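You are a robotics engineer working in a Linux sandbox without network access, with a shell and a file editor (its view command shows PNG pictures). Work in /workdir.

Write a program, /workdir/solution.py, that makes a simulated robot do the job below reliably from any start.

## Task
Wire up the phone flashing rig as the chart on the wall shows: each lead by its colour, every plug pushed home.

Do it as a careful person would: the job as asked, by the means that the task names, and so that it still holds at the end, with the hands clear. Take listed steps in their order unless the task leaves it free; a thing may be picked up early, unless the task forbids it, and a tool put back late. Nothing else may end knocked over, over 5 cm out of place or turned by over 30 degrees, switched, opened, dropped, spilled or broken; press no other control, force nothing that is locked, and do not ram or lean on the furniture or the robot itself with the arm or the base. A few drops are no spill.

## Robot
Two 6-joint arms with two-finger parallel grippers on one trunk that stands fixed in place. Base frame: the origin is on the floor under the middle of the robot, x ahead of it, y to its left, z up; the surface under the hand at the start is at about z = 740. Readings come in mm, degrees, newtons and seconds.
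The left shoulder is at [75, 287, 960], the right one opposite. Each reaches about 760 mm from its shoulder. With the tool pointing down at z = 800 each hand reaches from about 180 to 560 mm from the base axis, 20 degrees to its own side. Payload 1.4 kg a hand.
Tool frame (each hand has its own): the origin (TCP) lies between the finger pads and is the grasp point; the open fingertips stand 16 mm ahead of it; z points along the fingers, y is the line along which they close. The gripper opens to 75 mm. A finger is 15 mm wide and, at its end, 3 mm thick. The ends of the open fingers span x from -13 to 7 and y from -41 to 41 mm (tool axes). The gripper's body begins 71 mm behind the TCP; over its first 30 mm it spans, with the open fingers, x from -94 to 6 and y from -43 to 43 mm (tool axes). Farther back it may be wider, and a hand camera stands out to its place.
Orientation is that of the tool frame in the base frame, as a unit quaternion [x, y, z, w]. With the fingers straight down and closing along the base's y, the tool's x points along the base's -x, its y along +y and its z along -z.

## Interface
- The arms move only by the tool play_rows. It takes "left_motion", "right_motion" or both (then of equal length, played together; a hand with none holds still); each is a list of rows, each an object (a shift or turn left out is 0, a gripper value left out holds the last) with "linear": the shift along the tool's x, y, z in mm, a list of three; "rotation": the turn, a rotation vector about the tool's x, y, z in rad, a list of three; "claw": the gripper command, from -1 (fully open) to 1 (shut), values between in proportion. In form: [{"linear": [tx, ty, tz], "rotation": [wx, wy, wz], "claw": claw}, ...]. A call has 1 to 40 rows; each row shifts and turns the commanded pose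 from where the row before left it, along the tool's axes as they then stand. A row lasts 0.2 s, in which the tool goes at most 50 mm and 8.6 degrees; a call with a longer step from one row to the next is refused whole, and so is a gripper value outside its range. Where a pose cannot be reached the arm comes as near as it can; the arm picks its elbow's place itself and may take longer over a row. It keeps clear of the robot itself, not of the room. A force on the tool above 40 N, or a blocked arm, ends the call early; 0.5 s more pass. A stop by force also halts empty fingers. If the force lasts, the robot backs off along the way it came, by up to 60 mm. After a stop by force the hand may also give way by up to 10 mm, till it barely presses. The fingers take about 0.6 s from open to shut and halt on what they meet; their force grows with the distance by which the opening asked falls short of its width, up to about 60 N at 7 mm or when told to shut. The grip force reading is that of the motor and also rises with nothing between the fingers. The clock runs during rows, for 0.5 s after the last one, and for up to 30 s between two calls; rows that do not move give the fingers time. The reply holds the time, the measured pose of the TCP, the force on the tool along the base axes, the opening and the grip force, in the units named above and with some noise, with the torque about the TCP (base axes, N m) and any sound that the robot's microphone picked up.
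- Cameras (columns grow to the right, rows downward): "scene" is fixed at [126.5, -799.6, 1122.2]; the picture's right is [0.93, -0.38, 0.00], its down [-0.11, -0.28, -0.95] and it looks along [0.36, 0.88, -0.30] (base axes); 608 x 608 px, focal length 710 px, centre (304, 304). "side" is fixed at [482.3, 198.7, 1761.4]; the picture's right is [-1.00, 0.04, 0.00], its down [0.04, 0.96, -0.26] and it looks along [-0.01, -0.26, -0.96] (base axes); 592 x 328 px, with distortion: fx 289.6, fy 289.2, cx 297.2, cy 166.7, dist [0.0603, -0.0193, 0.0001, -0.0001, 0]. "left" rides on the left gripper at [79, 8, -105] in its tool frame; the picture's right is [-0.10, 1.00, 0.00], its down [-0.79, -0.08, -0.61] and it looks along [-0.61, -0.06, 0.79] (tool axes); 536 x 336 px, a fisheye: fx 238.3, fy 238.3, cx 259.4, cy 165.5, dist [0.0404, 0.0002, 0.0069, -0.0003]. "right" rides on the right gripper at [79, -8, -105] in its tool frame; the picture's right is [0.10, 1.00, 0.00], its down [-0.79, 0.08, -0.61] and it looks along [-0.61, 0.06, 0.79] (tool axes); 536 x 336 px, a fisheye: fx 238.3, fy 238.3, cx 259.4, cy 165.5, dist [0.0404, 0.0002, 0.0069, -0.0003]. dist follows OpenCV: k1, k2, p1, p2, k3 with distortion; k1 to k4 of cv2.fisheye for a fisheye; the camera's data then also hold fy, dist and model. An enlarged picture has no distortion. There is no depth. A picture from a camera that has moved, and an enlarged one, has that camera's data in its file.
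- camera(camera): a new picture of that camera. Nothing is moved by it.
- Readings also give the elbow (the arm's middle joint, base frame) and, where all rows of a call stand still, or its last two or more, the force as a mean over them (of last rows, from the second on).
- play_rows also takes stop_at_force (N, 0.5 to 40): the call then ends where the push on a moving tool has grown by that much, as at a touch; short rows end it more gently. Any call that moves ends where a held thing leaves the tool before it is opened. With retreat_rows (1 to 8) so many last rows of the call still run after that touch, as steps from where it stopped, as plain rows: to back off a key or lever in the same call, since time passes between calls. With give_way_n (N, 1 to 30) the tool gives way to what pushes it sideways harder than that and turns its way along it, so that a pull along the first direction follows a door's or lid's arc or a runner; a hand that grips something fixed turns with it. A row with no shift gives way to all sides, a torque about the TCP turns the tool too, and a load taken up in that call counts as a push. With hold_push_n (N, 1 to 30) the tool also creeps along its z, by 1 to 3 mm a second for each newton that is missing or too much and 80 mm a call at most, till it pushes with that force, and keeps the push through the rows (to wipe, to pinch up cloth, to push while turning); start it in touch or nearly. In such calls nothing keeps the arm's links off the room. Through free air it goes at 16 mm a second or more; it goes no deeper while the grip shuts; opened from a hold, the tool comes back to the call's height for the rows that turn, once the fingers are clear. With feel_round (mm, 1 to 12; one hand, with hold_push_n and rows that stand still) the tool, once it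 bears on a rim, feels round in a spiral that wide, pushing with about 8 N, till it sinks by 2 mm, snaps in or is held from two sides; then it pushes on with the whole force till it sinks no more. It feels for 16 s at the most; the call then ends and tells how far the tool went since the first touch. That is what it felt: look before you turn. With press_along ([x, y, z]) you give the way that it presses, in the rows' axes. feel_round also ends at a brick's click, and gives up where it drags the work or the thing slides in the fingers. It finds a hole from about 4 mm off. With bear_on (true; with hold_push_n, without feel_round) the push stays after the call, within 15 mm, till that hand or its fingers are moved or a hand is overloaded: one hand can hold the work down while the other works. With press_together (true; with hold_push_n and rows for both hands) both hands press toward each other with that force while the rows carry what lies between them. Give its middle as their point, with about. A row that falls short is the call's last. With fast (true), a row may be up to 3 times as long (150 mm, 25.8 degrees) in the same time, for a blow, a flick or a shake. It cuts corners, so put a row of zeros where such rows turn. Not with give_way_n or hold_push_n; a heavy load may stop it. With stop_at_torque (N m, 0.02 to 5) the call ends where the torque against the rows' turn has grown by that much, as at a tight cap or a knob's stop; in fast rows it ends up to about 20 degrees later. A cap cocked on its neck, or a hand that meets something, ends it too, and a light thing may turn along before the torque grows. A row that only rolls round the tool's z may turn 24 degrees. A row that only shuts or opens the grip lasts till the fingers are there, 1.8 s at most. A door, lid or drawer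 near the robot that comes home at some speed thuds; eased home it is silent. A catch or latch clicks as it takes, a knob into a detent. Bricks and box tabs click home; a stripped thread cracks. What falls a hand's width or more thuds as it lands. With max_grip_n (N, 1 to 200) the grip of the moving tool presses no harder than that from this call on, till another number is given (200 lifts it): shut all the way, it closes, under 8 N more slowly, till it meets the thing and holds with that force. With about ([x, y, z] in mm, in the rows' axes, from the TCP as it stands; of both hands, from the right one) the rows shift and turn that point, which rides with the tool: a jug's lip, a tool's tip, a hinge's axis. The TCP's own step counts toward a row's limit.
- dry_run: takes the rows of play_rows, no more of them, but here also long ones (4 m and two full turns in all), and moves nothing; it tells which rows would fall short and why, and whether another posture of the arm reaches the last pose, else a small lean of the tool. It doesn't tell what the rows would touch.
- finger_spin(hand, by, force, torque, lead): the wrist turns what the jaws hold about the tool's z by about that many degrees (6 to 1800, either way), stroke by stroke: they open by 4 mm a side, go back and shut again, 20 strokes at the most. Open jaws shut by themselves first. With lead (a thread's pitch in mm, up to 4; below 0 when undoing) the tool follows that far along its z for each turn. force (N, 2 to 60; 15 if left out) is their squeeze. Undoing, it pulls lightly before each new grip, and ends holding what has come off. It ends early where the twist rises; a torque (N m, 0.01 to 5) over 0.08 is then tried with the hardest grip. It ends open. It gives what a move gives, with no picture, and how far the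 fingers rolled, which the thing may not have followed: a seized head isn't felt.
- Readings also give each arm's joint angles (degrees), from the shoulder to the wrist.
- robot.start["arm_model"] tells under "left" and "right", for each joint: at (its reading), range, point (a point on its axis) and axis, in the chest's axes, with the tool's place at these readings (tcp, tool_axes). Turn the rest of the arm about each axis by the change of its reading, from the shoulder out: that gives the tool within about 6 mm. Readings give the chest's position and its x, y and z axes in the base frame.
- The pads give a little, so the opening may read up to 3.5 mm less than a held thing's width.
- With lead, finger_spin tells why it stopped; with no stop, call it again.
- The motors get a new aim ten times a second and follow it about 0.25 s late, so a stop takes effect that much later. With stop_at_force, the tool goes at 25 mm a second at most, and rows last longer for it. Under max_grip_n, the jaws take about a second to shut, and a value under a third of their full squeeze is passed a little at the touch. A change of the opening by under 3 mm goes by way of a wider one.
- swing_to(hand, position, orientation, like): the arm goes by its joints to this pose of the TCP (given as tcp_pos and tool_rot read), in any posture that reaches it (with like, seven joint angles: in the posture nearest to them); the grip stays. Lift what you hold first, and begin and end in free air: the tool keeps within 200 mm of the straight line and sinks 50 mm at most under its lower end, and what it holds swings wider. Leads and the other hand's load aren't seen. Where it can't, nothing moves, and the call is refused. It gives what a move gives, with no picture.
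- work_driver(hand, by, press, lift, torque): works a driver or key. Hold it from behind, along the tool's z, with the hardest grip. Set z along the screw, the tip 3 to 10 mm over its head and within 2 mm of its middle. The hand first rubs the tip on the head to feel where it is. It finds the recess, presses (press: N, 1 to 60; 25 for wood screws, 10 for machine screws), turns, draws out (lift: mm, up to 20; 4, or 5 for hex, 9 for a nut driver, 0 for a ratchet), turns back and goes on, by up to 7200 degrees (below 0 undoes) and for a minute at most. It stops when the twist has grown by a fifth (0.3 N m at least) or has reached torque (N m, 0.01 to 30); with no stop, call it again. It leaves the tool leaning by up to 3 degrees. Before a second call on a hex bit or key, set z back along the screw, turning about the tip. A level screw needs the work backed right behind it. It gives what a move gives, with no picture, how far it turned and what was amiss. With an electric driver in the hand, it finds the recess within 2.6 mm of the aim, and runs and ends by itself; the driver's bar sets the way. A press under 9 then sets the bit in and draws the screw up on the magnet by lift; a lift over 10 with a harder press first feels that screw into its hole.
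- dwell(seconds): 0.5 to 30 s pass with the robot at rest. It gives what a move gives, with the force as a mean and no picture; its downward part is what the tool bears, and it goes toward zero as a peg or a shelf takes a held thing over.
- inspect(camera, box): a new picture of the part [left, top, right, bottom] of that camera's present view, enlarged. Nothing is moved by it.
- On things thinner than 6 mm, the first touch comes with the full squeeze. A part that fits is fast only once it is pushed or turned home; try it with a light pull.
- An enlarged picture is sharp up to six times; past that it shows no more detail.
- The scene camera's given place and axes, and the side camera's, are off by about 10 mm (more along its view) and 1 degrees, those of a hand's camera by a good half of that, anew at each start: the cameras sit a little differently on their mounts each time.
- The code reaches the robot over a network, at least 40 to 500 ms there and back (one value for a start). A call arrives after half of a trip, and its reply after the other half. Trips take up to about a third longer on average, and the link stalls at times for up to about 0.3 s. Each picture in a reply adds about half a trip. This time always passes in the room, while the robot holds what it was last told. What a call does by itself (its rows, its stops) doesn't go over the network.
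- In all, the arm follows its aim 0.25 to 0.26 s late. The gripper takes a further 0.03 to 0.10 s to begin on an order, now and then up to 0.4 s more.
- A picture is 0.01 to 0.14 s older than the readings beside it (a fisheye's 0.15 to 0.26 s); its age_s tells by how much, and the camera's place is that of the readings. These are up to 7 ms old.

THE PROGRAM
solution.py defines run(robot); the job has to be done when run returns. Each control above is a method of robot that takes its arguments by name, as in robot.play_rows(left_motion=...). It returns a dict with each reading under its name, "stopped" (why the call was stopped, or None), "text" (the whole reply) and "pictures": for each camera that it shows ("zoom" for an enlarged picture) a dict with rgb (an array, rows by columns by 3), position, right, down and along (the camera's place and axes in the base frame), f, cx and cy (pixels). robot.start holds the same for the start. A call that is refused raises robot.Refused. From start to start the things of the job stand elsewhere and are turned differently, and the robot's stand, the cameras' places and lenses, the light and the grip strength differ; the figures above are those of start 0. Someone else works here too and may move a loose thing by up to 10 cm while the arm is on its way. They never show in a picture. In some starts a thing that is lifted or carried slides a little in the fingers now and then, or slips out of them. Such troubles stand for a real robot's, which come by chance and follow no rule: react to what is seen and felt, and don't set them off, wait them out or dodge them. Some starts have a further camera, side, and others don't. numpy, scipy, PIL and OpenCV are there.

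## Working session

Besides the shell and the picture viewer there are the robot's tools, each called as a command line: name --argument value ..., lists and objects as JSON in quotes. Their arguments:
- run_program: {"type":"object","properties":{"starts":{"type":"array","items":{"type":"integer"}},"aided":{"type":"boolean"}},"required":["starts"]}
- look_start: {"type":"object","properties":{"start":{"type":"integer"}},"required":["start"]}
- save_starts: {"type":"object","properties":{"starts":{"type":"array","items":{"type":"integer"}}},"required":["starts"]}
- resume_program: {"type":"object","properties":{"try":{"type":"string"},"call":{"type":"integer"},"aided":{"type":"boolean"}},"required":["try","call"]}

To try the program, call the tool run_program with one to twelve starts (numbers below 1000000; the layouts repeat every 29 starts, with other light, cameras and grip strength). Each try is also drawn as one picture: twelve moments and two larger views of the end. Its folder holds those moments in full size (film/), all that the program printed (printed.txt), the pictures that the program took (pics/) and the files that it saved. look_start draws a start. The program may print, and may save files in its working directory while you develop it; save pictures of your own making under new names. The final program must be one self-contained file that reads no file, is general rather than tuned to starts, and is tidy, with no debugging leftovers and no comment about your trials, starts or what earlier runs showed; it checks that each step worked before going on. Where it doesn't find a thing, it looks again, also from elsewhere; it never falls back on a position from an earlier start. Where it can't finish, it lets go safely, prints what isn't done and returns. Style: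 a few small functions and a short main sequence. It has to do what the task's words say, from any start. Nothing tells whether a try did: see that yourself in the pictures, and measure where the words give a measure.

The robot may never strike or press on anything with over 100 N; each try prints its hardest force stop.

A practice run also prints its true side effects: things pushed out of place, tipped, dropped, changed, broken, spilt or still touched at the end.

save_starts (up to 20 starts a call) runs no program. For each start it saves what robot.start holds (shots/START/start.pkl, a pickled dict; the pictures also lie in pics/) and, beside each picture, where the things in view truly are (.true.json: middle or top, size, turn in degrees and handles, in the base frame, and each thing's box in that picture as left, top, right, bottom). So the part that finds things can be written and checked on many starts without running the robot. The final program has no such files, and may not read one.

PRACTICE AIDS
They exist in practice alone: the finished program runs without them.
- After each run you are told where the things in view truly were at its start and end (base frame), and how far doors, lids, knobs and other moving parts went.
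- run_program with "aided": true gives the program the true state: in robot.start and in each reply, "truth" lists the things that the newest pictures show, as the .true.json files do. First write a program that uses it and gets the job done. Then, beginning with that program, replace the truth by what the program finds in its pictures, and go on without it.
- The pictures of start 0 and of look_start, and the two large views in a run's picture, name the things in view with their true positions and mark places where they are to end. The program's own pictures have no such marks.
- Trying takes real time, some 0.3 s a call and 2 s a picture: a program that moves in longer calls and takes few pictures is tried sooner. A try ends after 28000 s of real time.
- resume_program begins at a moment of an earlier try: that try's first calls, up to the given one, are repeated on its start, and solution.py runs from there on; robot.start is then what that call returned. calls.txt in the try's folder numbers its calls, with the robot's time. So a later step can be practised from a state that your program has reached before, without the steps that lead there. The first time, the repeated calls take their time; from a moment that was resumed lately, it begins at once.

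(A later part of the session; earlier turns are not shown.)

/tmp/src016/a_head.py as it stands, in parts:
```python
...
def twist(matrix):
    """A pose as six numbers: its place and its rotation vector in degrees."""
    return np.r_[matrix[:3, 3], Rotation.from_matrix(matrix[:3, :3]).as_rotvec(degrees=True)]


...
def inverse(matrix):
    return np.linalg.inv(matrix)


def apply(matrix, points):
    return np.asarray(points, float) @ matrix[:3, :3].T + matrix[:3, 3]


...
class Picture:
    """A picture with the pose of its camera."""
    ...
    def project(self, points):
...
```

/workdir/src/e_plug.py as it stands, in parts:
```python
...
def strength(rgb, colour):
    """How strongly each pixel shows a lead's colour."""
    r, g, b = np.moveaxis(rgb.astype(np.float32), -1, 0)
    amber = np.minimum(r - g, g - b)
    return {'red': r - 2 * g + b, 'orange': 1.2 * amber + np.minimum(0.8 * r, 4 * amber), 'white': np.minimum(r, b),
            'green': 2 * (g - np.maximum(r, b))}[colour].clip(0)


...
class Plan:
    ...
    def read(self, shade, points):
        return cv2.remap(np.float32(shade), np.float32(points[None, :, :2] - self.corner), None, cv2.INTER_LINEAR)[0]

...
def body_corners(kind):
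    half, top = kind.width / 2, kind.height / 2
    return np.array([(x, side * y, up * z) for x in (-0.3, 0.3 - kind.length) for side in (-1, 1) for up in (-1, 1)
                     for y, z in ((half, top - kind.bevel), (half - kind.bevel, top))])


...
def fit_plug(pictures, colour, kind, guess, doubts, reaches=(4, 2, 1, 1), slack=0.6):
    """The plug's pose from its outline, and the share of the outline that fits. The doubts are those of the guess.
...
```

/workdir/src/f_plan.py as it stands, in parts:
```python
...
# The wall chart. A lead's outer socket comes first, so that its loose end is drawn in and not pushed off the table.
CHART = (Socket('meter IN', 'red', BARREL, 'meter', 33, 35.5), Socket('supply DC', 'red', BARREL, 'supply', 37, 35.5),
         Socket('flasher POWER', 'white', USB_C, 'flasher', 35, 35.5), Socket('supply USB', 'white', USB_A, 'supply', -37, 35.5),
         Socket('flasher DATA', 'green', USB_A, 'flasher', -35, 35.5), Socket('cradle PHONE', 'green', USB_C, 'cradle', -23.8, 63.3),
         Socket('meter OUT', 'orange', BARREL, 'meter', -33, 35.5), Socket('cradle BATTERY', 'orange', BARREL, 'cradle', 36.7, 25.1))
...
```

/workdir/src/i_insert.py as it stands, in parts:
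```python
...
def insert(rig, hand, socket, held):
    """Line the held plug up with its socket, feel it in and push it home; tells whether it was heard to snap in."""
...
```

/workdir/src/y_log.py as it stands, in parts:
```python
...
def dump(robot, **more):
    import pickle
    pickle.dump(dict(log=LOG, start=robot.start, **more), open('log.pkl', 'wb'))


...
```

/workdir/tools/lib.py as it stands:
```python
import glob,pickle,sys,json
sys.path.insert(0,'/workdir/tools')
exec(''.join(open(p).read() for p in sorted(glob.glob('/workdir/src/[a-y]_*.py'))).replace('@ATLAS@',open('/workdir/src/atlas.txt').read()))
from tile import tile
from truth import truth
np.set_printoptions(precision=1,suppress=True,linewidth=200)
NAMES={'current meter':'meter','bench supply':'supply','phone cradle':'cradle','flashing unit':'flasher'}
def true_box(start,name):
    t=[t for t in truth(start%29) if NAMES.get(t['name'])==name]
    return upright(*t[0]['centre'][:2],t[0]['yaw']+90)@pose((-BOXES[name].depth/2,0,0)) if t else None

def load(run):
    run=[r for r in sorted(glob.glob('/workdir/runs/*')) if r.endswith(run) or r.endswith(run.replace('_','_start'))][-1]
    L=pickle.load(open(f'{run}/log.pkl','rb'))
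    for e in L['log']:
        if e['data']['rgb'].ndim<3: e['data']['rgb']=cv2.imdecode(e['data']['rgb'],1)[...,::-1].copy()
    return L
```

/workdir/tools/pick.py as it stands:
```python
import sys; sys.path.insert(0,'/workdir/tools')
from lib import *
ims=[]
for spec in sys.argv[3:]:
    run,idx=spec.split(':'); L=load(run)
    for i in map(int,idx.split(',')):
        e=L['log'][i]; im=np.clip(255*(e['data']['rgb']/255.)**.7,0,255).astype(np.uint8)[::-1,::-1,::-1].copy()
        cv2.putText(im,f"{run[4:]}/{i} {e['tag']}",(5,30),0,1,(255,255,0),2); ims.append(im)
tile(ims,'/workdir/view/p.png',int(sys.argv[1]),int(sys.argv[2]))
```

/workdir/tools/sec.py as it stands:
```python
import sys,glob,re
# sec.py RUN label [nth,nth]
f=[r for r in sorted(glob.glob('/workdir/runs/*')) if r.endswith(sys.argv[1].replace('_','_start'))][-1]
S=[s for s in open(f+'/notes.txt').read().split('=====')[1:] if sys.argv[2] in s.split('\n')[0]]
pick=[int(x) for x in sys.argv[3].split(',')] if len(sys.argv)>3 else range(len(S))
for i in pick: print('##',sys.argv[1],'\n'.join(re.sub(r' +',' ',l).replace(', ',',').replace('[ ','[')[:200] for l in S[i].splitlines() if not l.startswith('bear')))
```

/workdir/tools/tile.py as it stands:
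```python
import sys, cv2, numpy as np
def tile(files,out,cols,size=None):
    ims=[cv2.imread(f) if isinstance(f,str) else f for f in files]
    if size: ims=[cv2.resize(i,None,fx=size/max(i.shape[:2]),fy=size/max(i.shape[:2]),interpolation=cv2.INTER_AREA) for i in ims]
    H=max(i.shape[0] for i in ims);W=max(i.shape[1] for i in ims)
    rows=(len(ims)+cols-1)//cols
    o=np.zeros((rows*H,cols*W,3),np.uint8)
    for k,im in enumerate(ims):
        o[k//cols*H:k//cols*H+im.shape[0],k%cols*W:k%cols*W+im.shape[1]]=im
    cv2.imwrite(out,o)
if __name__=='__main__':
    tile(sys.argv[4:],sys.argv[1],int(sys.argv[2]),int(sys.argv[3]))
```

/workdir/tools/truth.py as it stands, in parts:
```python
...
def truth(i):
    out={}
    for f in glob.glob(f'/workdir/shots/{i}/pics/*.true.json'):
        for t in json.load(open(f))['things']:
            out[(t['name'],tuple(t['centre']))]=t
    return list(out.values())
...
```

View /workdir/view/p.png

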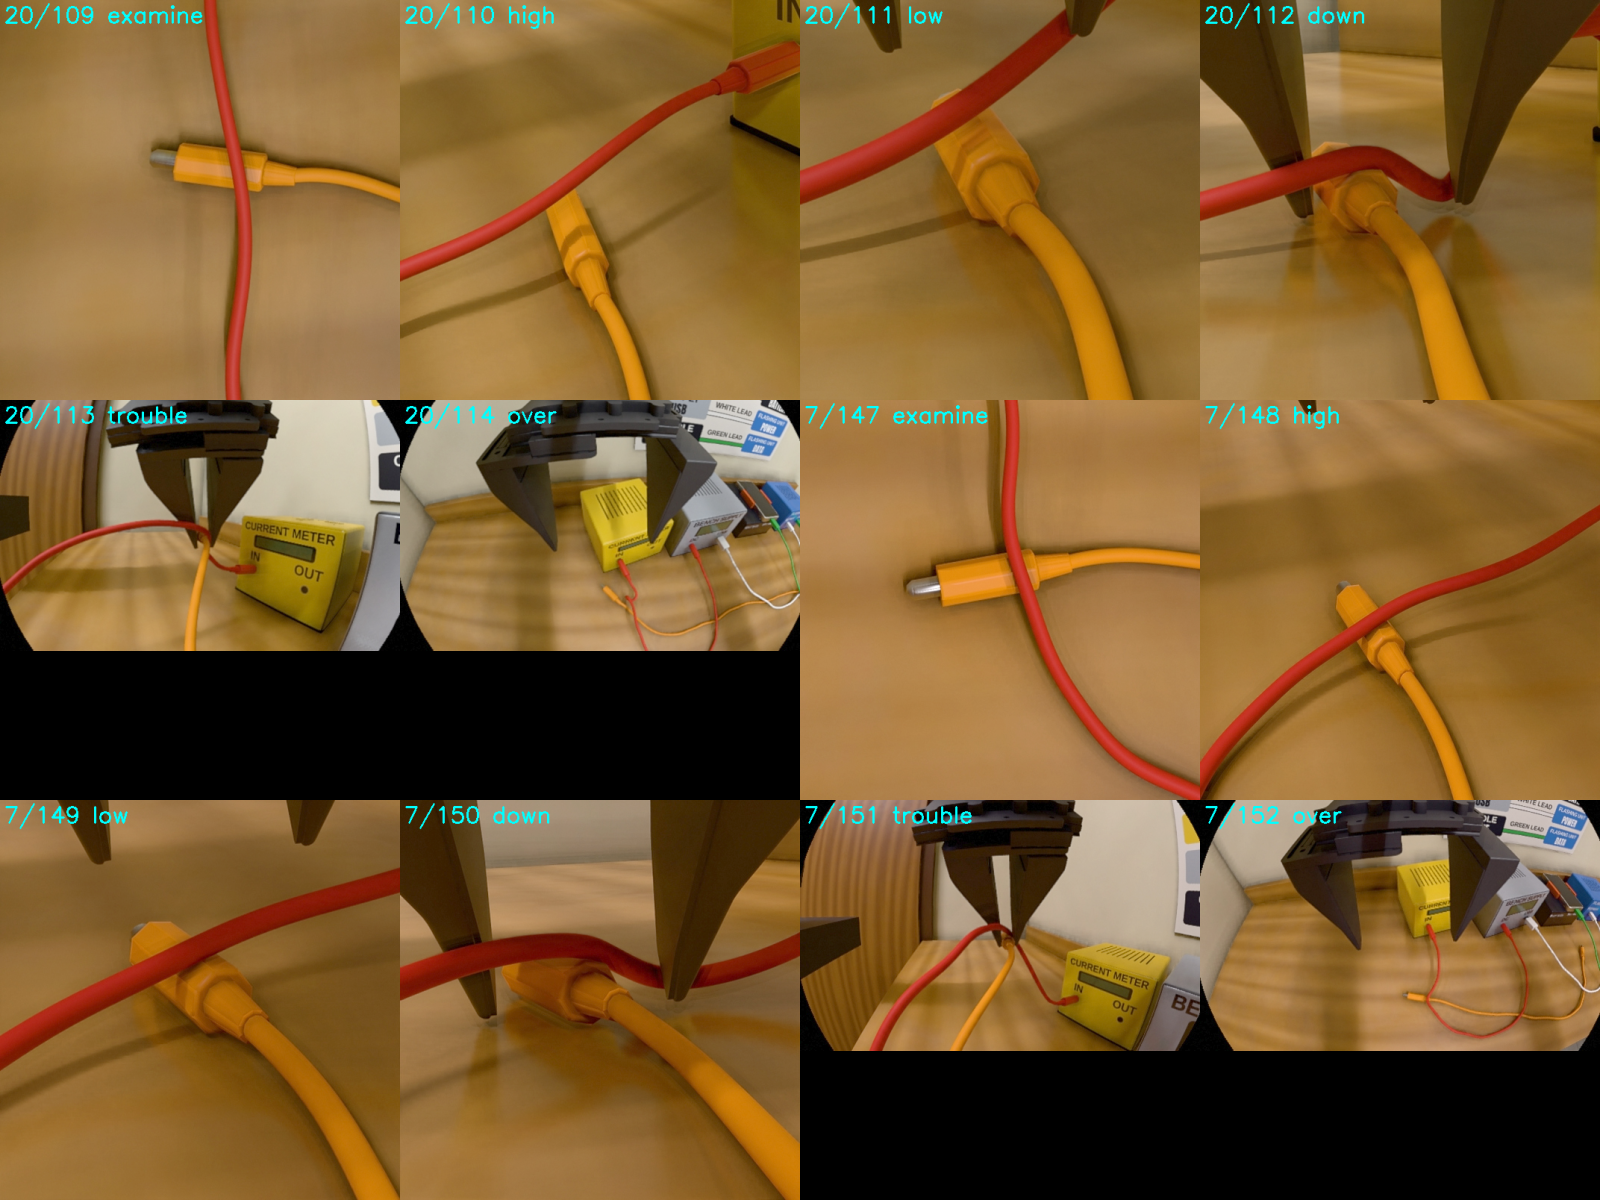

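```bash
cd /workdir && for r in 0 1 3 4 7 20; do grep -B1 -h "no longer shows" runs/021_start$r/notes.txt | grep -o "\[[0-9]* high\]" | tr -d '[]high ' | tr '\n' ',' | sed "s/^/$r: /"; echo; done; python3 tools/sec.py 021_1 OUT 0; python3 tools/sec.py 021_4 OUT 0; python3 tools/sec.py 021_0 BATTERY 2,4; python3 tools/sec.py 021_3 DC 0,1,2
```

```text
0: 142,185,191,225,231,
1: 121,
3: 74,
4: 115,
7: 154,
20: 182,185,191,
## 021_1  meter OUT t=676.2 real=1696 cpu=101
[cp460] [120 examine] examine left [(0.72,11)] [444.6 294.8 745. 0.2 0. 45.4]
way ('left',(45,0,0,0)) clutter 107
[121 high] TROUBLE the plug no longer shows where it lay
## 021_4  meter OUT t=605.9 real=1523 cpu=94
[cp360] [114 examine] examine left [(0.78,11)] [353.5 301.1 744.9 -0.1 0. 85. ]
way ('left',(45,0,0,0)) clutter 144
[115 high] TROUBLE the plug no longer shows where it lay
## 021_0  cradle BATTERY t=856.2 real=2084 cpu=107
[cp510] [138 examine] examine right [(0.91,11)] [318.6 -140.1 745.5 0.4 0. -76.5]
way ('left',(45,0,0,0)) clutter 0
relay left 4.5 [-48. -0.7 -3.2 0. 0. -0. ] Grasp(tilt=45,skew=0,lean=0,flipped=0) to [338.6 -120.1 745.5 0. 0. -76.5]
down [-2.7 0.8 0.7 0. -0.6 0. ] [-1.9,3.1,5.6]
[139 down] gap 1.0 [-2.0,2.7,3.8]
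[141 examine] examine right [(0.86,11)] [345.6 -117.7 745.5 -0.2 -0.3 -78.4]
way ('left',(45,0,0,0)) clutter 0
[142 high] TROUBLE the plug no longer shows where it lay
## 021_0  cradle BATTERY t=1118.0 real=2543 cpu=123
[cp682] [181 examine] examine right [(0.84,11)] [401.4 -105.5 745. 0.1 0.1 -62.1]
way ('left',(45,0,0,0)) clutter 0
relay left 11 [0. 0. 0. 0. 0. 0.] Grasp(tilt=45,skew=0,lean=0,flipped=0) to [381.4 -125.5 745. 0. 0. -62.1]
down [-2.6 0.5 0.2 -0.2 -0.6 -0.1] [-1.1,3.2,3.7]
[182 down] gap 9.6 [-1.4,2.2,3.2]
[184 examine] examine right [(0.86,11)] [383.7 -123.7 745.2 0.3 0.1 -77.7]
way ('left',(45,0,0,0)) clutter 0
[185 high] TROUBLE the plug no longer shows where it lay
## 021_3  supply DC t=293.9 real=766 cpu=84
[cp152] [44 examine] examine right [] None
[46 examine] examine right [] None
[47 examine] examine right [] None
[48 examine] examine right [] None
[49 examine] examine right [(0.22,11)] [452.8 -275.6 745.3 -0.1 -0.2 49.4]
[51 examine] examine right [] None
[52 examine] examine right [(0.38,11)] [407.3 -360.6 745.1 0.2 0.1 -130.4]
[53 examine] examine right [] None
[54 examine] examine right [] None
[56 examine] examine right [(0.38,11)] [401.2 -386.6 745.6 0.2 0. -147.3]
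[58 examine] examine right [(0.39,11)] [487.4 -285.2 745.5 -0.1 0.1 47.9]
[59 examine] examine right [(0.92,11)] [477.6 -212.9 745.3 0.7 -0. 6.3]
way ('right',(45,0,0,0)) clutter 0
[60 high] [61 low] found [-1.1 14.5 0.2] guess [476. -198.4 744.8] fit [473.3 -200.4 746.2 -1.3 0.5 15.9] 0.76
down [-4.1 -0.1 3.2 -0.1 -1.1 -0.1] [-1.6,0.1,4.2]
[62 down] gap 9.0 [-4.8,-1.3,8.0]
HEARD 189 thud
STOP 190 stopped in row 9 (right hand): the force on the tool changed by as much as was asked; the commanded pose now l
tow [344.9 -52.2 965.2] [340.9 -52.1 960.1] [1.2,4.0,0.7]
hoisted [-117.1 -102. 174.8 -0.1 -0.1 -39.2] [-0.2,-1.0,-0.5] [-0.02,-0.02,0.04] 2.2
above [-55.6 1.3 105.5 0.2 -2.5 0.3] [1.3,2.2,0.6] [-0.01,0.04,0.06] 2.3
[63 above] panel [0.2 -0.2 2.6 1.1 0.2 -0.2] (77,87,108)
trouble in insert the plug slipped 2.2 [0.8,0.7,-0.4]
[65 trouble] TROUBLE the plug slipped
## 021_3  supply DC t=378.1 real=1057 cpu=92
[cp214] [67 examine] examine right [(0.68,11)] [395.4 -390.4 744.4 0.7 -2.4 -147.4]
way None clutter 54
no relay 7 0
TROUBLE its plug lies out of reach
## 021_3  supply DC t=394.4 real=1102 cpu=97
[cp222] [69 examine] examine right [(0.29,11)] [338.4 -394.8 745.3 0.2 -0.2 -154.3]
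[70 examine] examine right [(0.76,11)] [433.6 -346.9 744.7 -1.6 -0.4 25.9]
way ('right',(45,0,0,0)) clutter 90
relay right 4.5 [-87.8 -2.1 -2.5 0. 0. -0. ] Grasp(tilt=45,skew=0,lean=0,flipped=0) to [453.6 -266.9 744.7 0. 0. -24.1]
down [0.5 0.9 0.5 -0.1 -0. 0.1] [-3.7,0.9,7.0]
[71 down] gap 0.0 [-1.2,-1.4,3.8]
[73 examine] examine right [(0.75,11)] [427. -481. 745. -0.1 -0.3 -63.8]
way ('right',(45,0,0,0)) clutter 111
[74 high] TROUBLE the plug no longer shows where it lay
```

```bash
cd /workdir && python3 tools/pick.py 4 400 021_1:120,121 021_4:114,115 021_0:141,142,184,185 021_7:153,154 021_3:73,74
```

```text
(no output)
```

View /workdir/view/p.png

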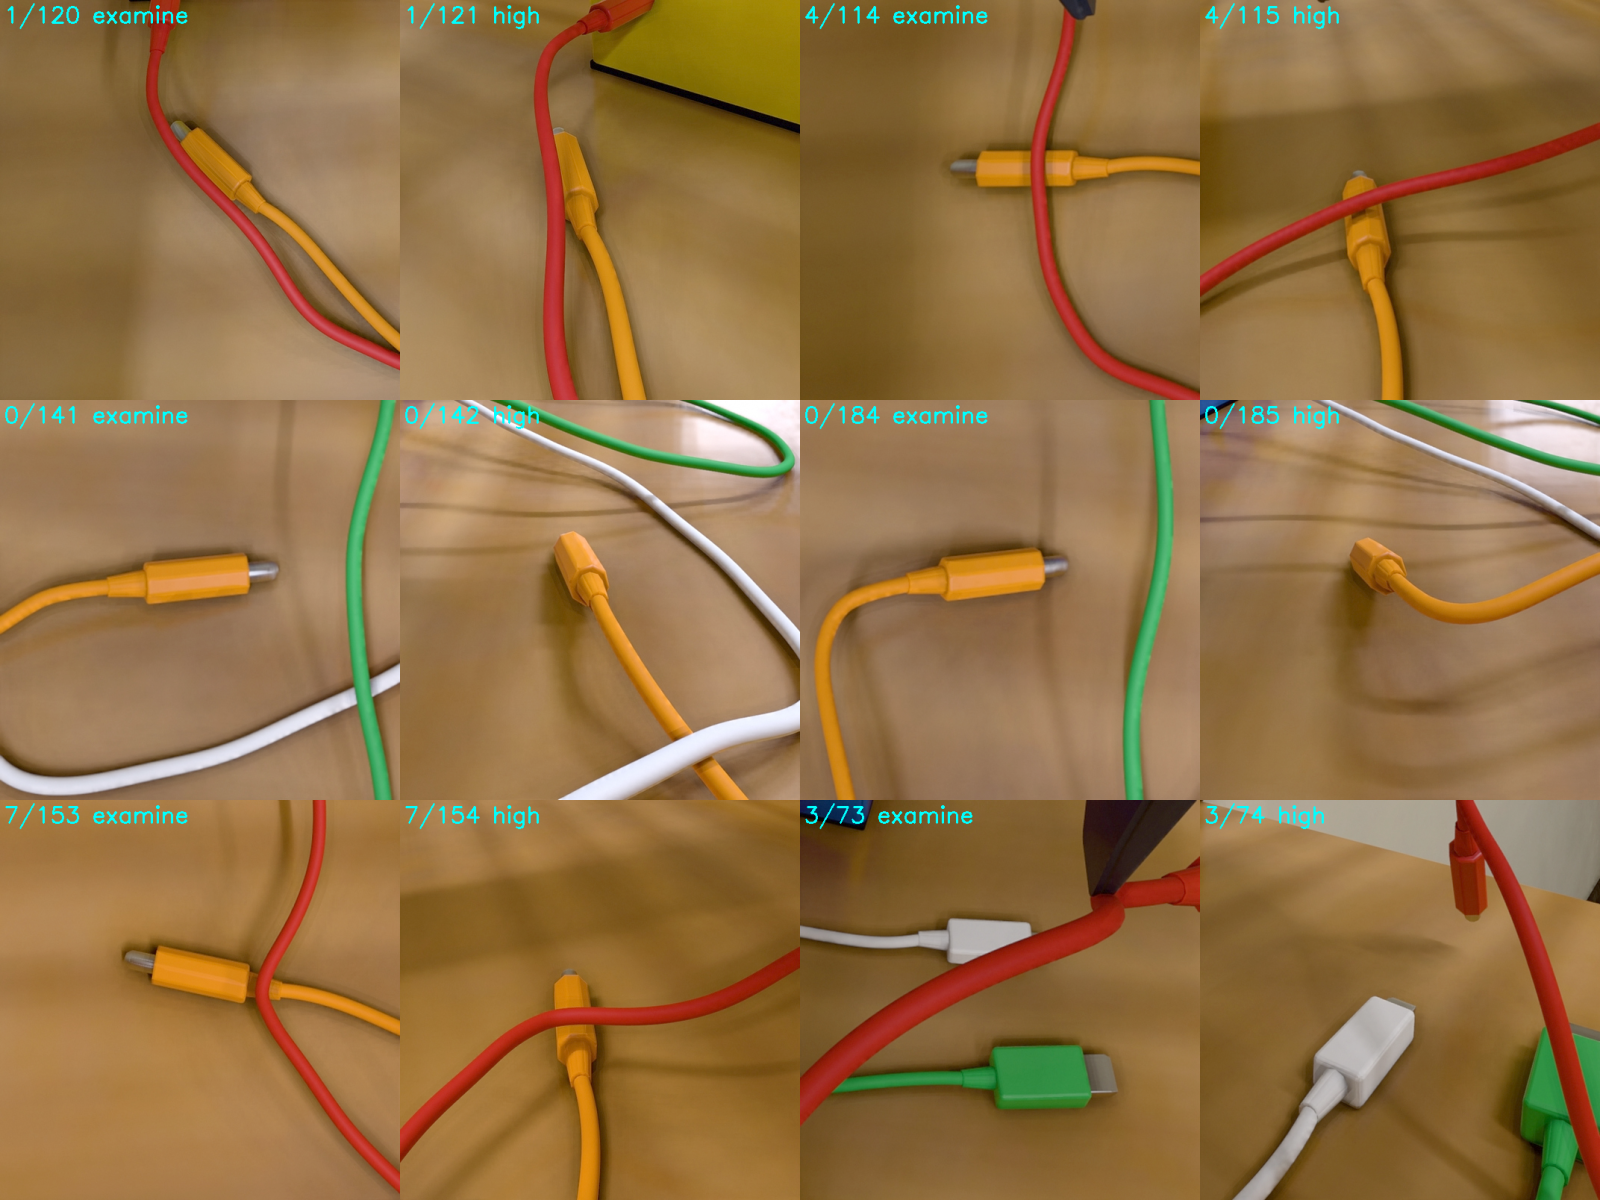

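```bash
cd /workdir && cat > tools/where.py <<'EOF'
import sys,glob,re; sys.path.insert(0,'/workdir/tools')
from lib import *
for f in sorted(glob.glob(f'/workdir/runs/{sys.argv[1]}_*'),key=lambda f:int(f.split('start')[1])):
    n=int(f.split('start')[1]); m=true_box(n,'meter')
    if m is None: continue
    out=[];done=set()
    for s in open(f+'/notes.txt').read().split('=====')[1:]:
        lab=s.split()[1]
        if lab in done or s.split()[0]=='check': continue
        done.add(lab)
        k=re.search(r'\[\s*([-\d.]+)\s+([-\d.]+)\s+[-\d.]+\s+[-\d.]+\s+[-\d.]+\s+([-\d.]+)\s*\]\nway (.*) clutter (\d+)',s)
        if not k: out.append(f'{lab[:3]} ?'.ljust(25)); continue
        x,y,h=map(float,k.groups()[:3])
        out.append(f"{lab[:3]} {m[0,3]-x:3.0f},{y-m[1,3]:4.0f},{h:4.0f} {k[4][2] if k[4][0]=='(' else '-'} c{k[5]}".ljust(25))
    print(f'{n:6d} m{m[0,3]:.0f},{m[1,3]:.0f}',''.join(out))
EOF
python3 tools/where.py 021; cat tools/truth.py; python3 - <<'EOF'
import sys; sys.path.insert(0,'/workdir/tools')
from lib import *
for t in truth(0): print(t)
EOF
```

```text
     0 m500,182 IN 107,  86,  92 l c0    DC  90,-297, -59 l c14   POW 107,-538, -91 r c0   USB 103,-106,  51 r c143 DAT 224,-442, -94 r c0   PHO 159,-164,  54 r c5   OUT 180, 175,  88 l c0   BAT 168,-332, -64 l c0   
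     1 m503,261 IN  30, 153,  65 l c0    DC  49,-284, -71 l c0    POW  45,-599, -81 r c0   USB 109,-140,  59 r c119 DAT 241,-544, -95 r c27  PHO 201,-202,  68 r c133 OUT  59,  34,  45 l c107 BAT 177,-410, -82 l c75  
     3 m493,137 IN  34, 104,  86 r c0    DC  16,-349,   6 r c0    POW  73,-598, -89 r c0   USB  79, -97,  76 r c0   DAT 120,-613, -82 r c0   PHO 172,-180,  87 r c0   OUT 160,  44,  96 r c0   BAT 133,-473, -85 r c26  
     4 m492,246 IN  45, 173,  89 l c0    DC  60,-295, -67 l c42   POW  68,-501, -93 r c24  USB 108,-128,  66 r c106 DAT  73,-632, -99 r c132 PHO  44,-229,  59 r c15  OUT 139,  55,  85 l c144 BAT 168,-361, -66 l c0   
     7 m559,205 IN  48,  19,  86 l c0    DC 122,-328, -78 l c82   POW  76,-578, -88 r c0   USB  80,-190,  62 r c0   DAT 232,-579, -89 r c148 PHO 155,-237,  59 r c13  OUT 136,  36,  94 l c126 BAT 129,-352, -27 l c0   
    12 m478,245 IN  69,  86,  92 l c2    DC  84,-293, -69 l c0    POW  24,-582, -86 r c0   USB 131,-104,  83 r c174 DAT  59,-513, -75 r c0   PHO 110,-207,  80 r c30  OUT 200,  91,  98 l c7   BAT 125,-372, -58 l c107 
    15 m508,243 IN  26, 131,  85 l c7    DC  48,-304, -52 l c0    POW  76,-544, -90 r c0   USB  95,-141,  67 r c40  DAT 225,-508, -96 r c0   PHO 177,-199,  62 r c37  OUT 114,  63,  87 l c3   BAT 145,-376, -67 l c0   
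    19 m509,255 IN  86, 158,  83 l c0    DC  71,-283, -55 l c69   POW  92,-442, -97 - c0   USB 110,-157,  69 r c0   DAT 182,-463, -94 - c219 PHO 185,-211,  70 r c49  OUT 118, 136,  86 l c0   BAT 142,-330, -54 l c0   
    20 m495,201 IN  59, 151,  89 l c31   DC  60,-290, -66 l c56   POW  30,-559, -82 r c0   USB  99,-140,  71 r c0   DAT 246,-480, -94 r c0   PHO 227,-199,  76 r c159 OUT  86,  54,  78 l c138 BAT 186,-371, -54 l c16  
    25 m484,287 IN  35, 158,  91 l c0    DC  27,-290, -54 l c4    POW  36,-550, -87 r c0   USB  79,-121,  68 r c147 DAT 171,-516, -88 r c71  PHO 182,-219,  79 r c90  OUT 106, 112,  89 l c0   BAT 103,-358, -49 l c60  
    26 m530,338 IN  58,  95,  92 l c0    DC  70,-281, -56 l c0    POW  66,-453, -84 l c91  USB 175,  36, 102 l c0   DAT  63,-572, -75 r c0   PHO 146,-190,  76 r c61  OUT ?                    BAT 224,-432,-112 l c0   
import json,glob,pickle,numpy as np
def truth(i):
    out={}
    for f in glob.glob(f'/workdir/shots/{i}/pics/*.true.json'):
        for t in json.load(open(f))['things']:
            out[(t['name'],tuple(t['centre']))]=t
    return list(out.values())
if __name__=='__main__':
  for i in range(29):
    T=truth(i); s=pickle.load(open(f'/workdir/shots/{i}/start.pkl','rb'))
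    print(i, list(s['pictures']), s['left_tcp_pos'], s['right_tcp_pos'], s['chest position'])
    print('   ',' | '.join(f"{t['name'][:5]} {t['centre'][0]:.0f},{t['centre'][1]:.0f},{t['centre'][2]:.0f} {t['yaw']:.0f}" for t in sorted(T,key=lambda t:-t['centre'][1]) if 'lead' not in t['name'] and 'plug' not in t['name']), {tuple(t['size']) for t in T if 'lead' not in t['name'] and 'plug' not in t['name']} if i<3 else '')
    print('   ',' | '.join(f"{t['name'][:1]}{t['size'][0]:.0f} {t['centre'][0]:.0f},{t['centre'][1]:.0f},{t['centre'][2]:.0f} {t['yaw']:.0f}" for t in sorted(T,key=lambda t:(t['name'],-t['centre'][1])) if 'plug' in t['name']))
{'name': 'red lead', 'centre': [422.0, 3.0, 743.0], 'corners': [[437.0, -222.0, 745.0], [437.0, -222.0, 745.0], [411.0, 226.0, 745.0], [411.0, 226.0, 745.0]], 'top_z': 746.0, 'box': [104, 139, 308, 169]}
{'name': 'red plug', 'centre': [410.0, 248.0, 745.0], 'size': [11.0, 11.0, 48.0], 'yaw': 2.0, 'tilt': 90, 'foot_top_z': [739.0, 752.0], 'box': [315, 135, 338, 143]}
{'name': 'red plug', 'centre': [437.0, -243.0, 745.0], 'size': [11.0, 11.0, 48.0], 'yaw': -179.0, 'tilt': 90, 'foot_top_z': [739.0, 752.0], 'box': [88, 166, 105, 172]}
{'name': 'orange lead', 'centre': [330.0, 87.0, 742.0], 'corners': [[328.0, -138.0, 745.0], [328.0, -138.0, 745.0], [336.0, 312.0, 745.0], [336.0, 312.0, 745.0]], 'top_z': 745.0, 'box': [119, 99, 362, 119]}
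{'name': 'orange plug', 'centre': [336.0, 334.0, 745.0], 'size': [11.0, 11.0, 48.0], 'yaw': -1.0, 'tilt': 90, 'foot_top_z': [739.0, 752.0], 'box': [360, 99, 383, 107]}
{'name': 'orange plug', 'centre': [328.0, -160.0, 745.0], 'size': [11.0, 11.0, 48.0], 'yaw': 179.0, 'tilt': 90, 'foot_top_z': [739.0, 752.0], 'box': [99, 115, 120, 123]}
{'name': 'white lead', 'centre': [404.0, -100.0, 742.0], 'corners': [[395.0, -325.0, 744.0], [422.0, 124.0, 745.0], [422.0, 124.0, 745.0], [395.0, -325.0, 744.0]], 'top_z': 745.0, 'box': [62, 143, 261, 157]}
{'name': 'white plug', 'centre': [426.0, 145.0, 745.0], 'size': [17.0, 10.0, 47.0], 'yaw': -9.0, 'tilt': 90, 'foot_top_z': [740.0, 750.0], 'box': [261, 143, 285, 154]}
{'name': 'white plug', 'centre': [394.0, -345.0, 744.0], 'size': [14.0, 9.0, 44.0], 'yaw': 178.0, 'tilt': 90, 'foot_top_z': [740.0, 749.0], 'box': [49, 153, 63, 161]}
{'name': 'green lead', 'centre': [304.0, -5.0, 743.0], 'corners': [[281.0, -229.0, 745.0], [333.0, 218.0, 746.0], [333.0, 218.0, 746.0], [281.0, -229.0, 745.0]], 'top_z': 746.0, 'box': [72, 88, 313, 113]}
{'name': 'green plug', 'centre': [338.0, 238.0, 746.0], 'size': [14.0, 9.0, 44.0], 'yaw': -13.0, 'tilt': 89, 'foot_top_z': [740.0, 753.0], 'box': [311, 99, 337, 110]}
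{'name': 'green plug', 'centre': [279.0, -251.0, 745.0], 'size': [17.0, 10.0, 47.0], 'yaw': 174.0, 'tilt': 90, 'foot_top_z': [740.0, 750.0], 'box': [54, 97, 75, 110]}
{'name': 'phone cradle', 'centre': [546.0, -128.0, 776.0], 'size': [130.0, 140.0, 72.0], 'yaw': -86.0, 'tilt': 0, 'foot_top_z': [740.0, 812.0], 'box': [112, 174, 171, 227]}
{'name': 'bench supply', 'centre': [559.0, 35.0, 795.0], 'size': [140.0, 140.0, 110.0], 'yaw': -90.0, 'tilt': 0, 'foot_top_z': [740.0, 850.0], 'box': [197, 175, 259, 260]}
{'name': 'flashing unit', 'centre': [550.0, -313.0, 783.0], 'size': [130.0, 120.0, 85.0], 'yaw': -107.0, 'tilt': 0, 'foot_top_z': [740.0, 825.0], 'box': [52, 182, 123, 250]}
{'name': 'current meter', 'centre': [560.0, 186.0, 788.0], 'size': [120.0, 120.0, 95.0], 'yaw': -86.0, 'tilt': 0, 'foot_top_z': [740.0, 835.0], 'box': [262, 174, 320, 246]}
```

```bash
cd /workdir && grep -h "seat meter IN" runs/021_*/notes.txt | sed 's/  */ /g' | head -50 | awk '{printf "%s | ", $NF} END {print ""}'; cat > /tmp/seat.py <<'EOF'
import sys; sys.path.insert(0,'/workdir/tools')
from lib import *
import pickle
S=[]
for n in (0,1,3,4,6,7,12,15,19,20,25,26):
    L=load(f'021_{n}')
    for i,e in enumerate(L['log']):
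        if e['tag']=='seat': S.append((n,i,e))
pickle.dump(S,open('/tmp/seats.pkl','wb'))
ims=[]
for n,i,e in S:
    if e['more'][0]=='meter IN' and len(ims)<16 and sum(1 for m,j,f in S if m==n and j<=i and f['more'][0]=='meter IN')<=2:
        im=e['data']['rgb'][::-1,::-1,::-1].copy(); cv2.putText(im,f'{n}/{i}',(5,30),0,1,(255,255,0),2); ims.append(im)
tile(ims,'/workdir/view/p.png',4,350); print(len(S))
EOF
python3 /tmp/seat.py
```

```text
0.48 | 0.53 | 0.5 | 0.56 | 0.38 | 0.36 | 0.46 | 0.42 | 0.27 | 0.25 | 0.29 | 0.28 | 0.26 | 0.24 | 0.59 | 0.54 | 0.57 | 0.55 | 0.29 | 0.28 | 0.57 | 0.31 | 0.9 | 0.54 | 
253
```

View /workdir/view/p.png

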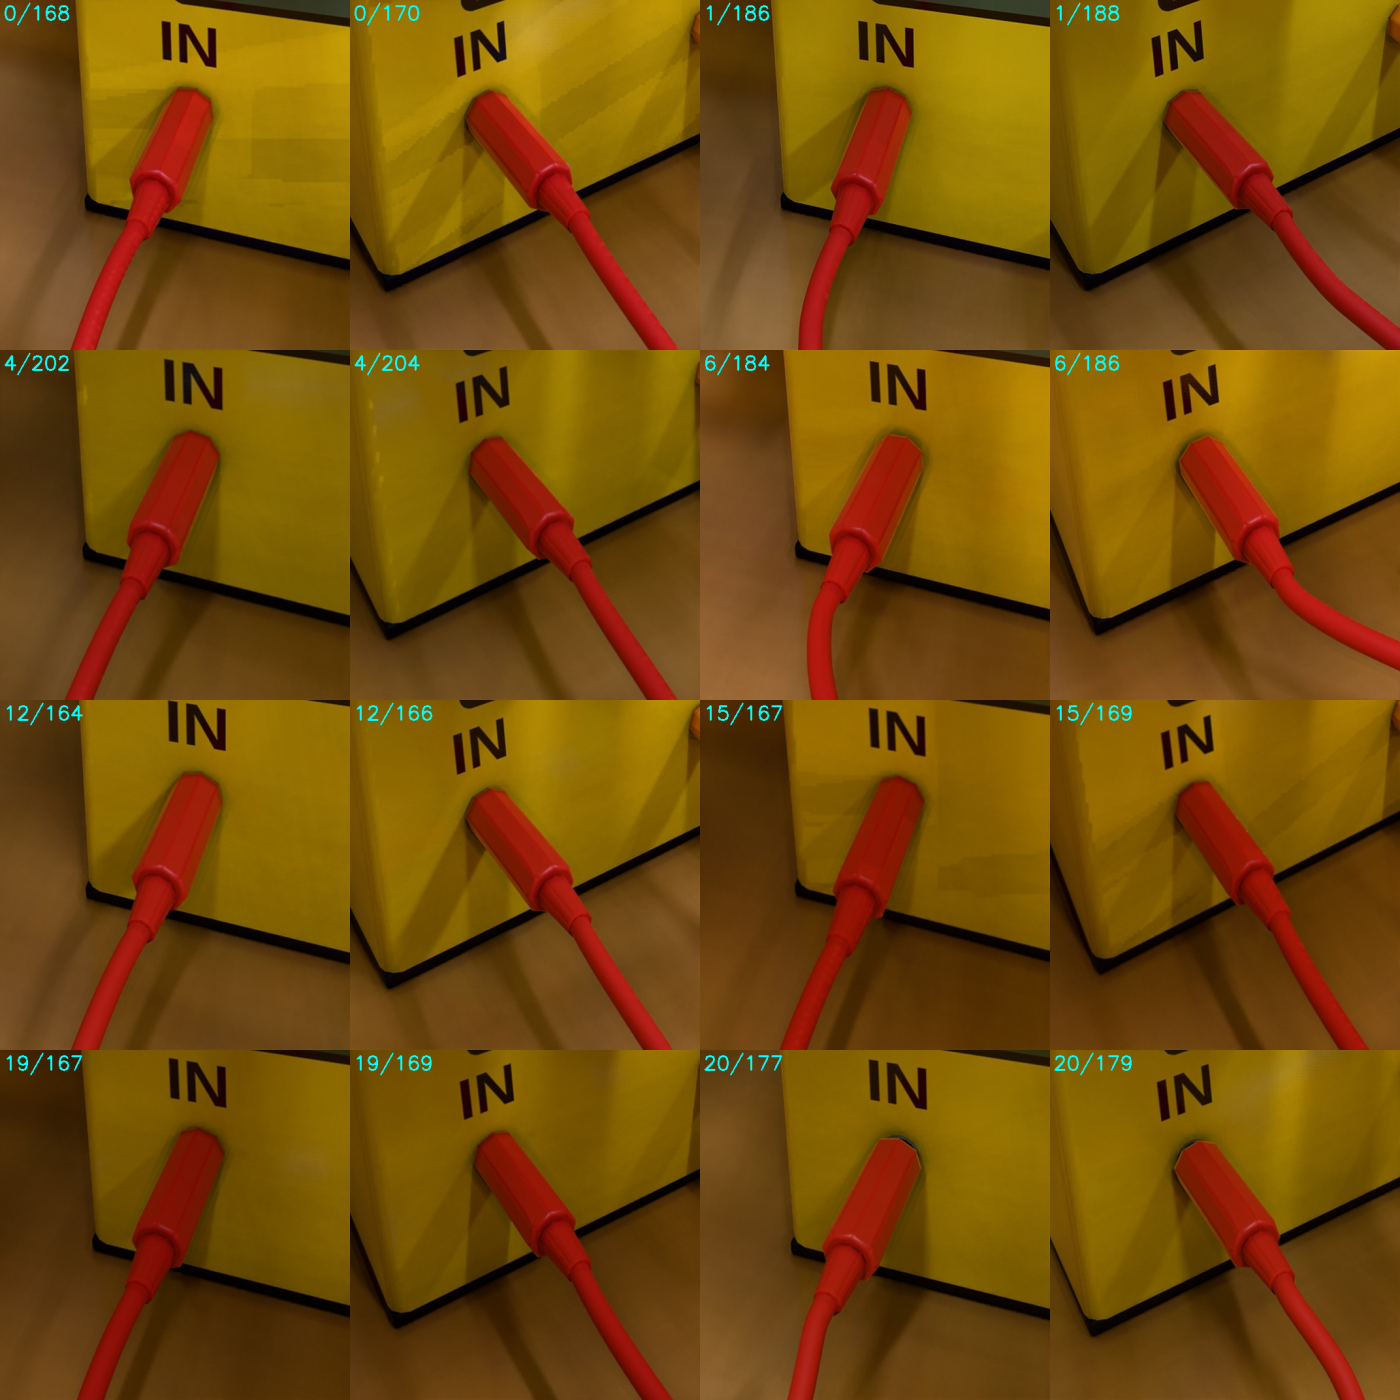

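```bash
cd /workdir && cat > /tmp/seat2.py <<'EOF'
import sys; sys.path.insert(0,'/workdir/tools')
from lib import *
S=pickle.load(open('/tmp/seats.pkl','rb'))
ims=[]
for n,i,e in S:
    if (n,i) in ((15,167),(19,169),(20,177),(0,168)):
        so=[s for s in CHART if s.label==e['more'][0]][0]; place=e['more'][1]
        p=Picture(e['data'],e['pose'])
        plug,share=fit_plug([p],so.colour,so.kind,place,(6,.3,.3,1,1,3),(5,3,1,1),.3)
        print(n,i,twist(inverse(place)@plug),share,p.rgb.shape)
        im=p.rgb[...,::-1].copy()
        hull=cv2.convexHull(np.int32(p.project(apply(plug,body_corners(so.kind)))))
        cv2.polylines(im,[hull],True,(255,255,0),1)
        for q in p.debug: cv2.circle(im,tuple(np.int32(q)),1,(255,255,255),-1)
        c=hull.reshape(-1,2).mean(0).astype(int)
        ims.append(im[c[1]-150:c[1]+150,c[0]-150:c[0]+150][::-1,::-1].copy())
        s=np.uint8(np.clip(strength(p.rgb,so.colour)*2,0,255)); ims.append(cv2.cvtColor(s[c[1]-150:c[1]+150,c[0]-150:c[0]+150][::-1,::-1],cv2.COLOR_GRAY2BGR))
tile(ims,'/workdir/view/p.png',4,420)
EOF
python3 /tmp/seat2.py
```

```text
0 168 [-0.4  0.  -0.1  0.   0.3 -0.6] 0.47058823529411764 (536, 536, 3)
15 167 [-0.3  0.1 -0.1  0.1 -0.   0.2] 0.2631578947368421 (536, 536, 3)
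19 169 [-0.2 -0.  -0.1  0.   0.1 -0.1] 0.28440366972477066 (536, 536, 3)
20 177 [-3.2 -0.1 -0.  -0.   0.2 -1.3] 0.2636363636363636 (536, 536, 3)
```

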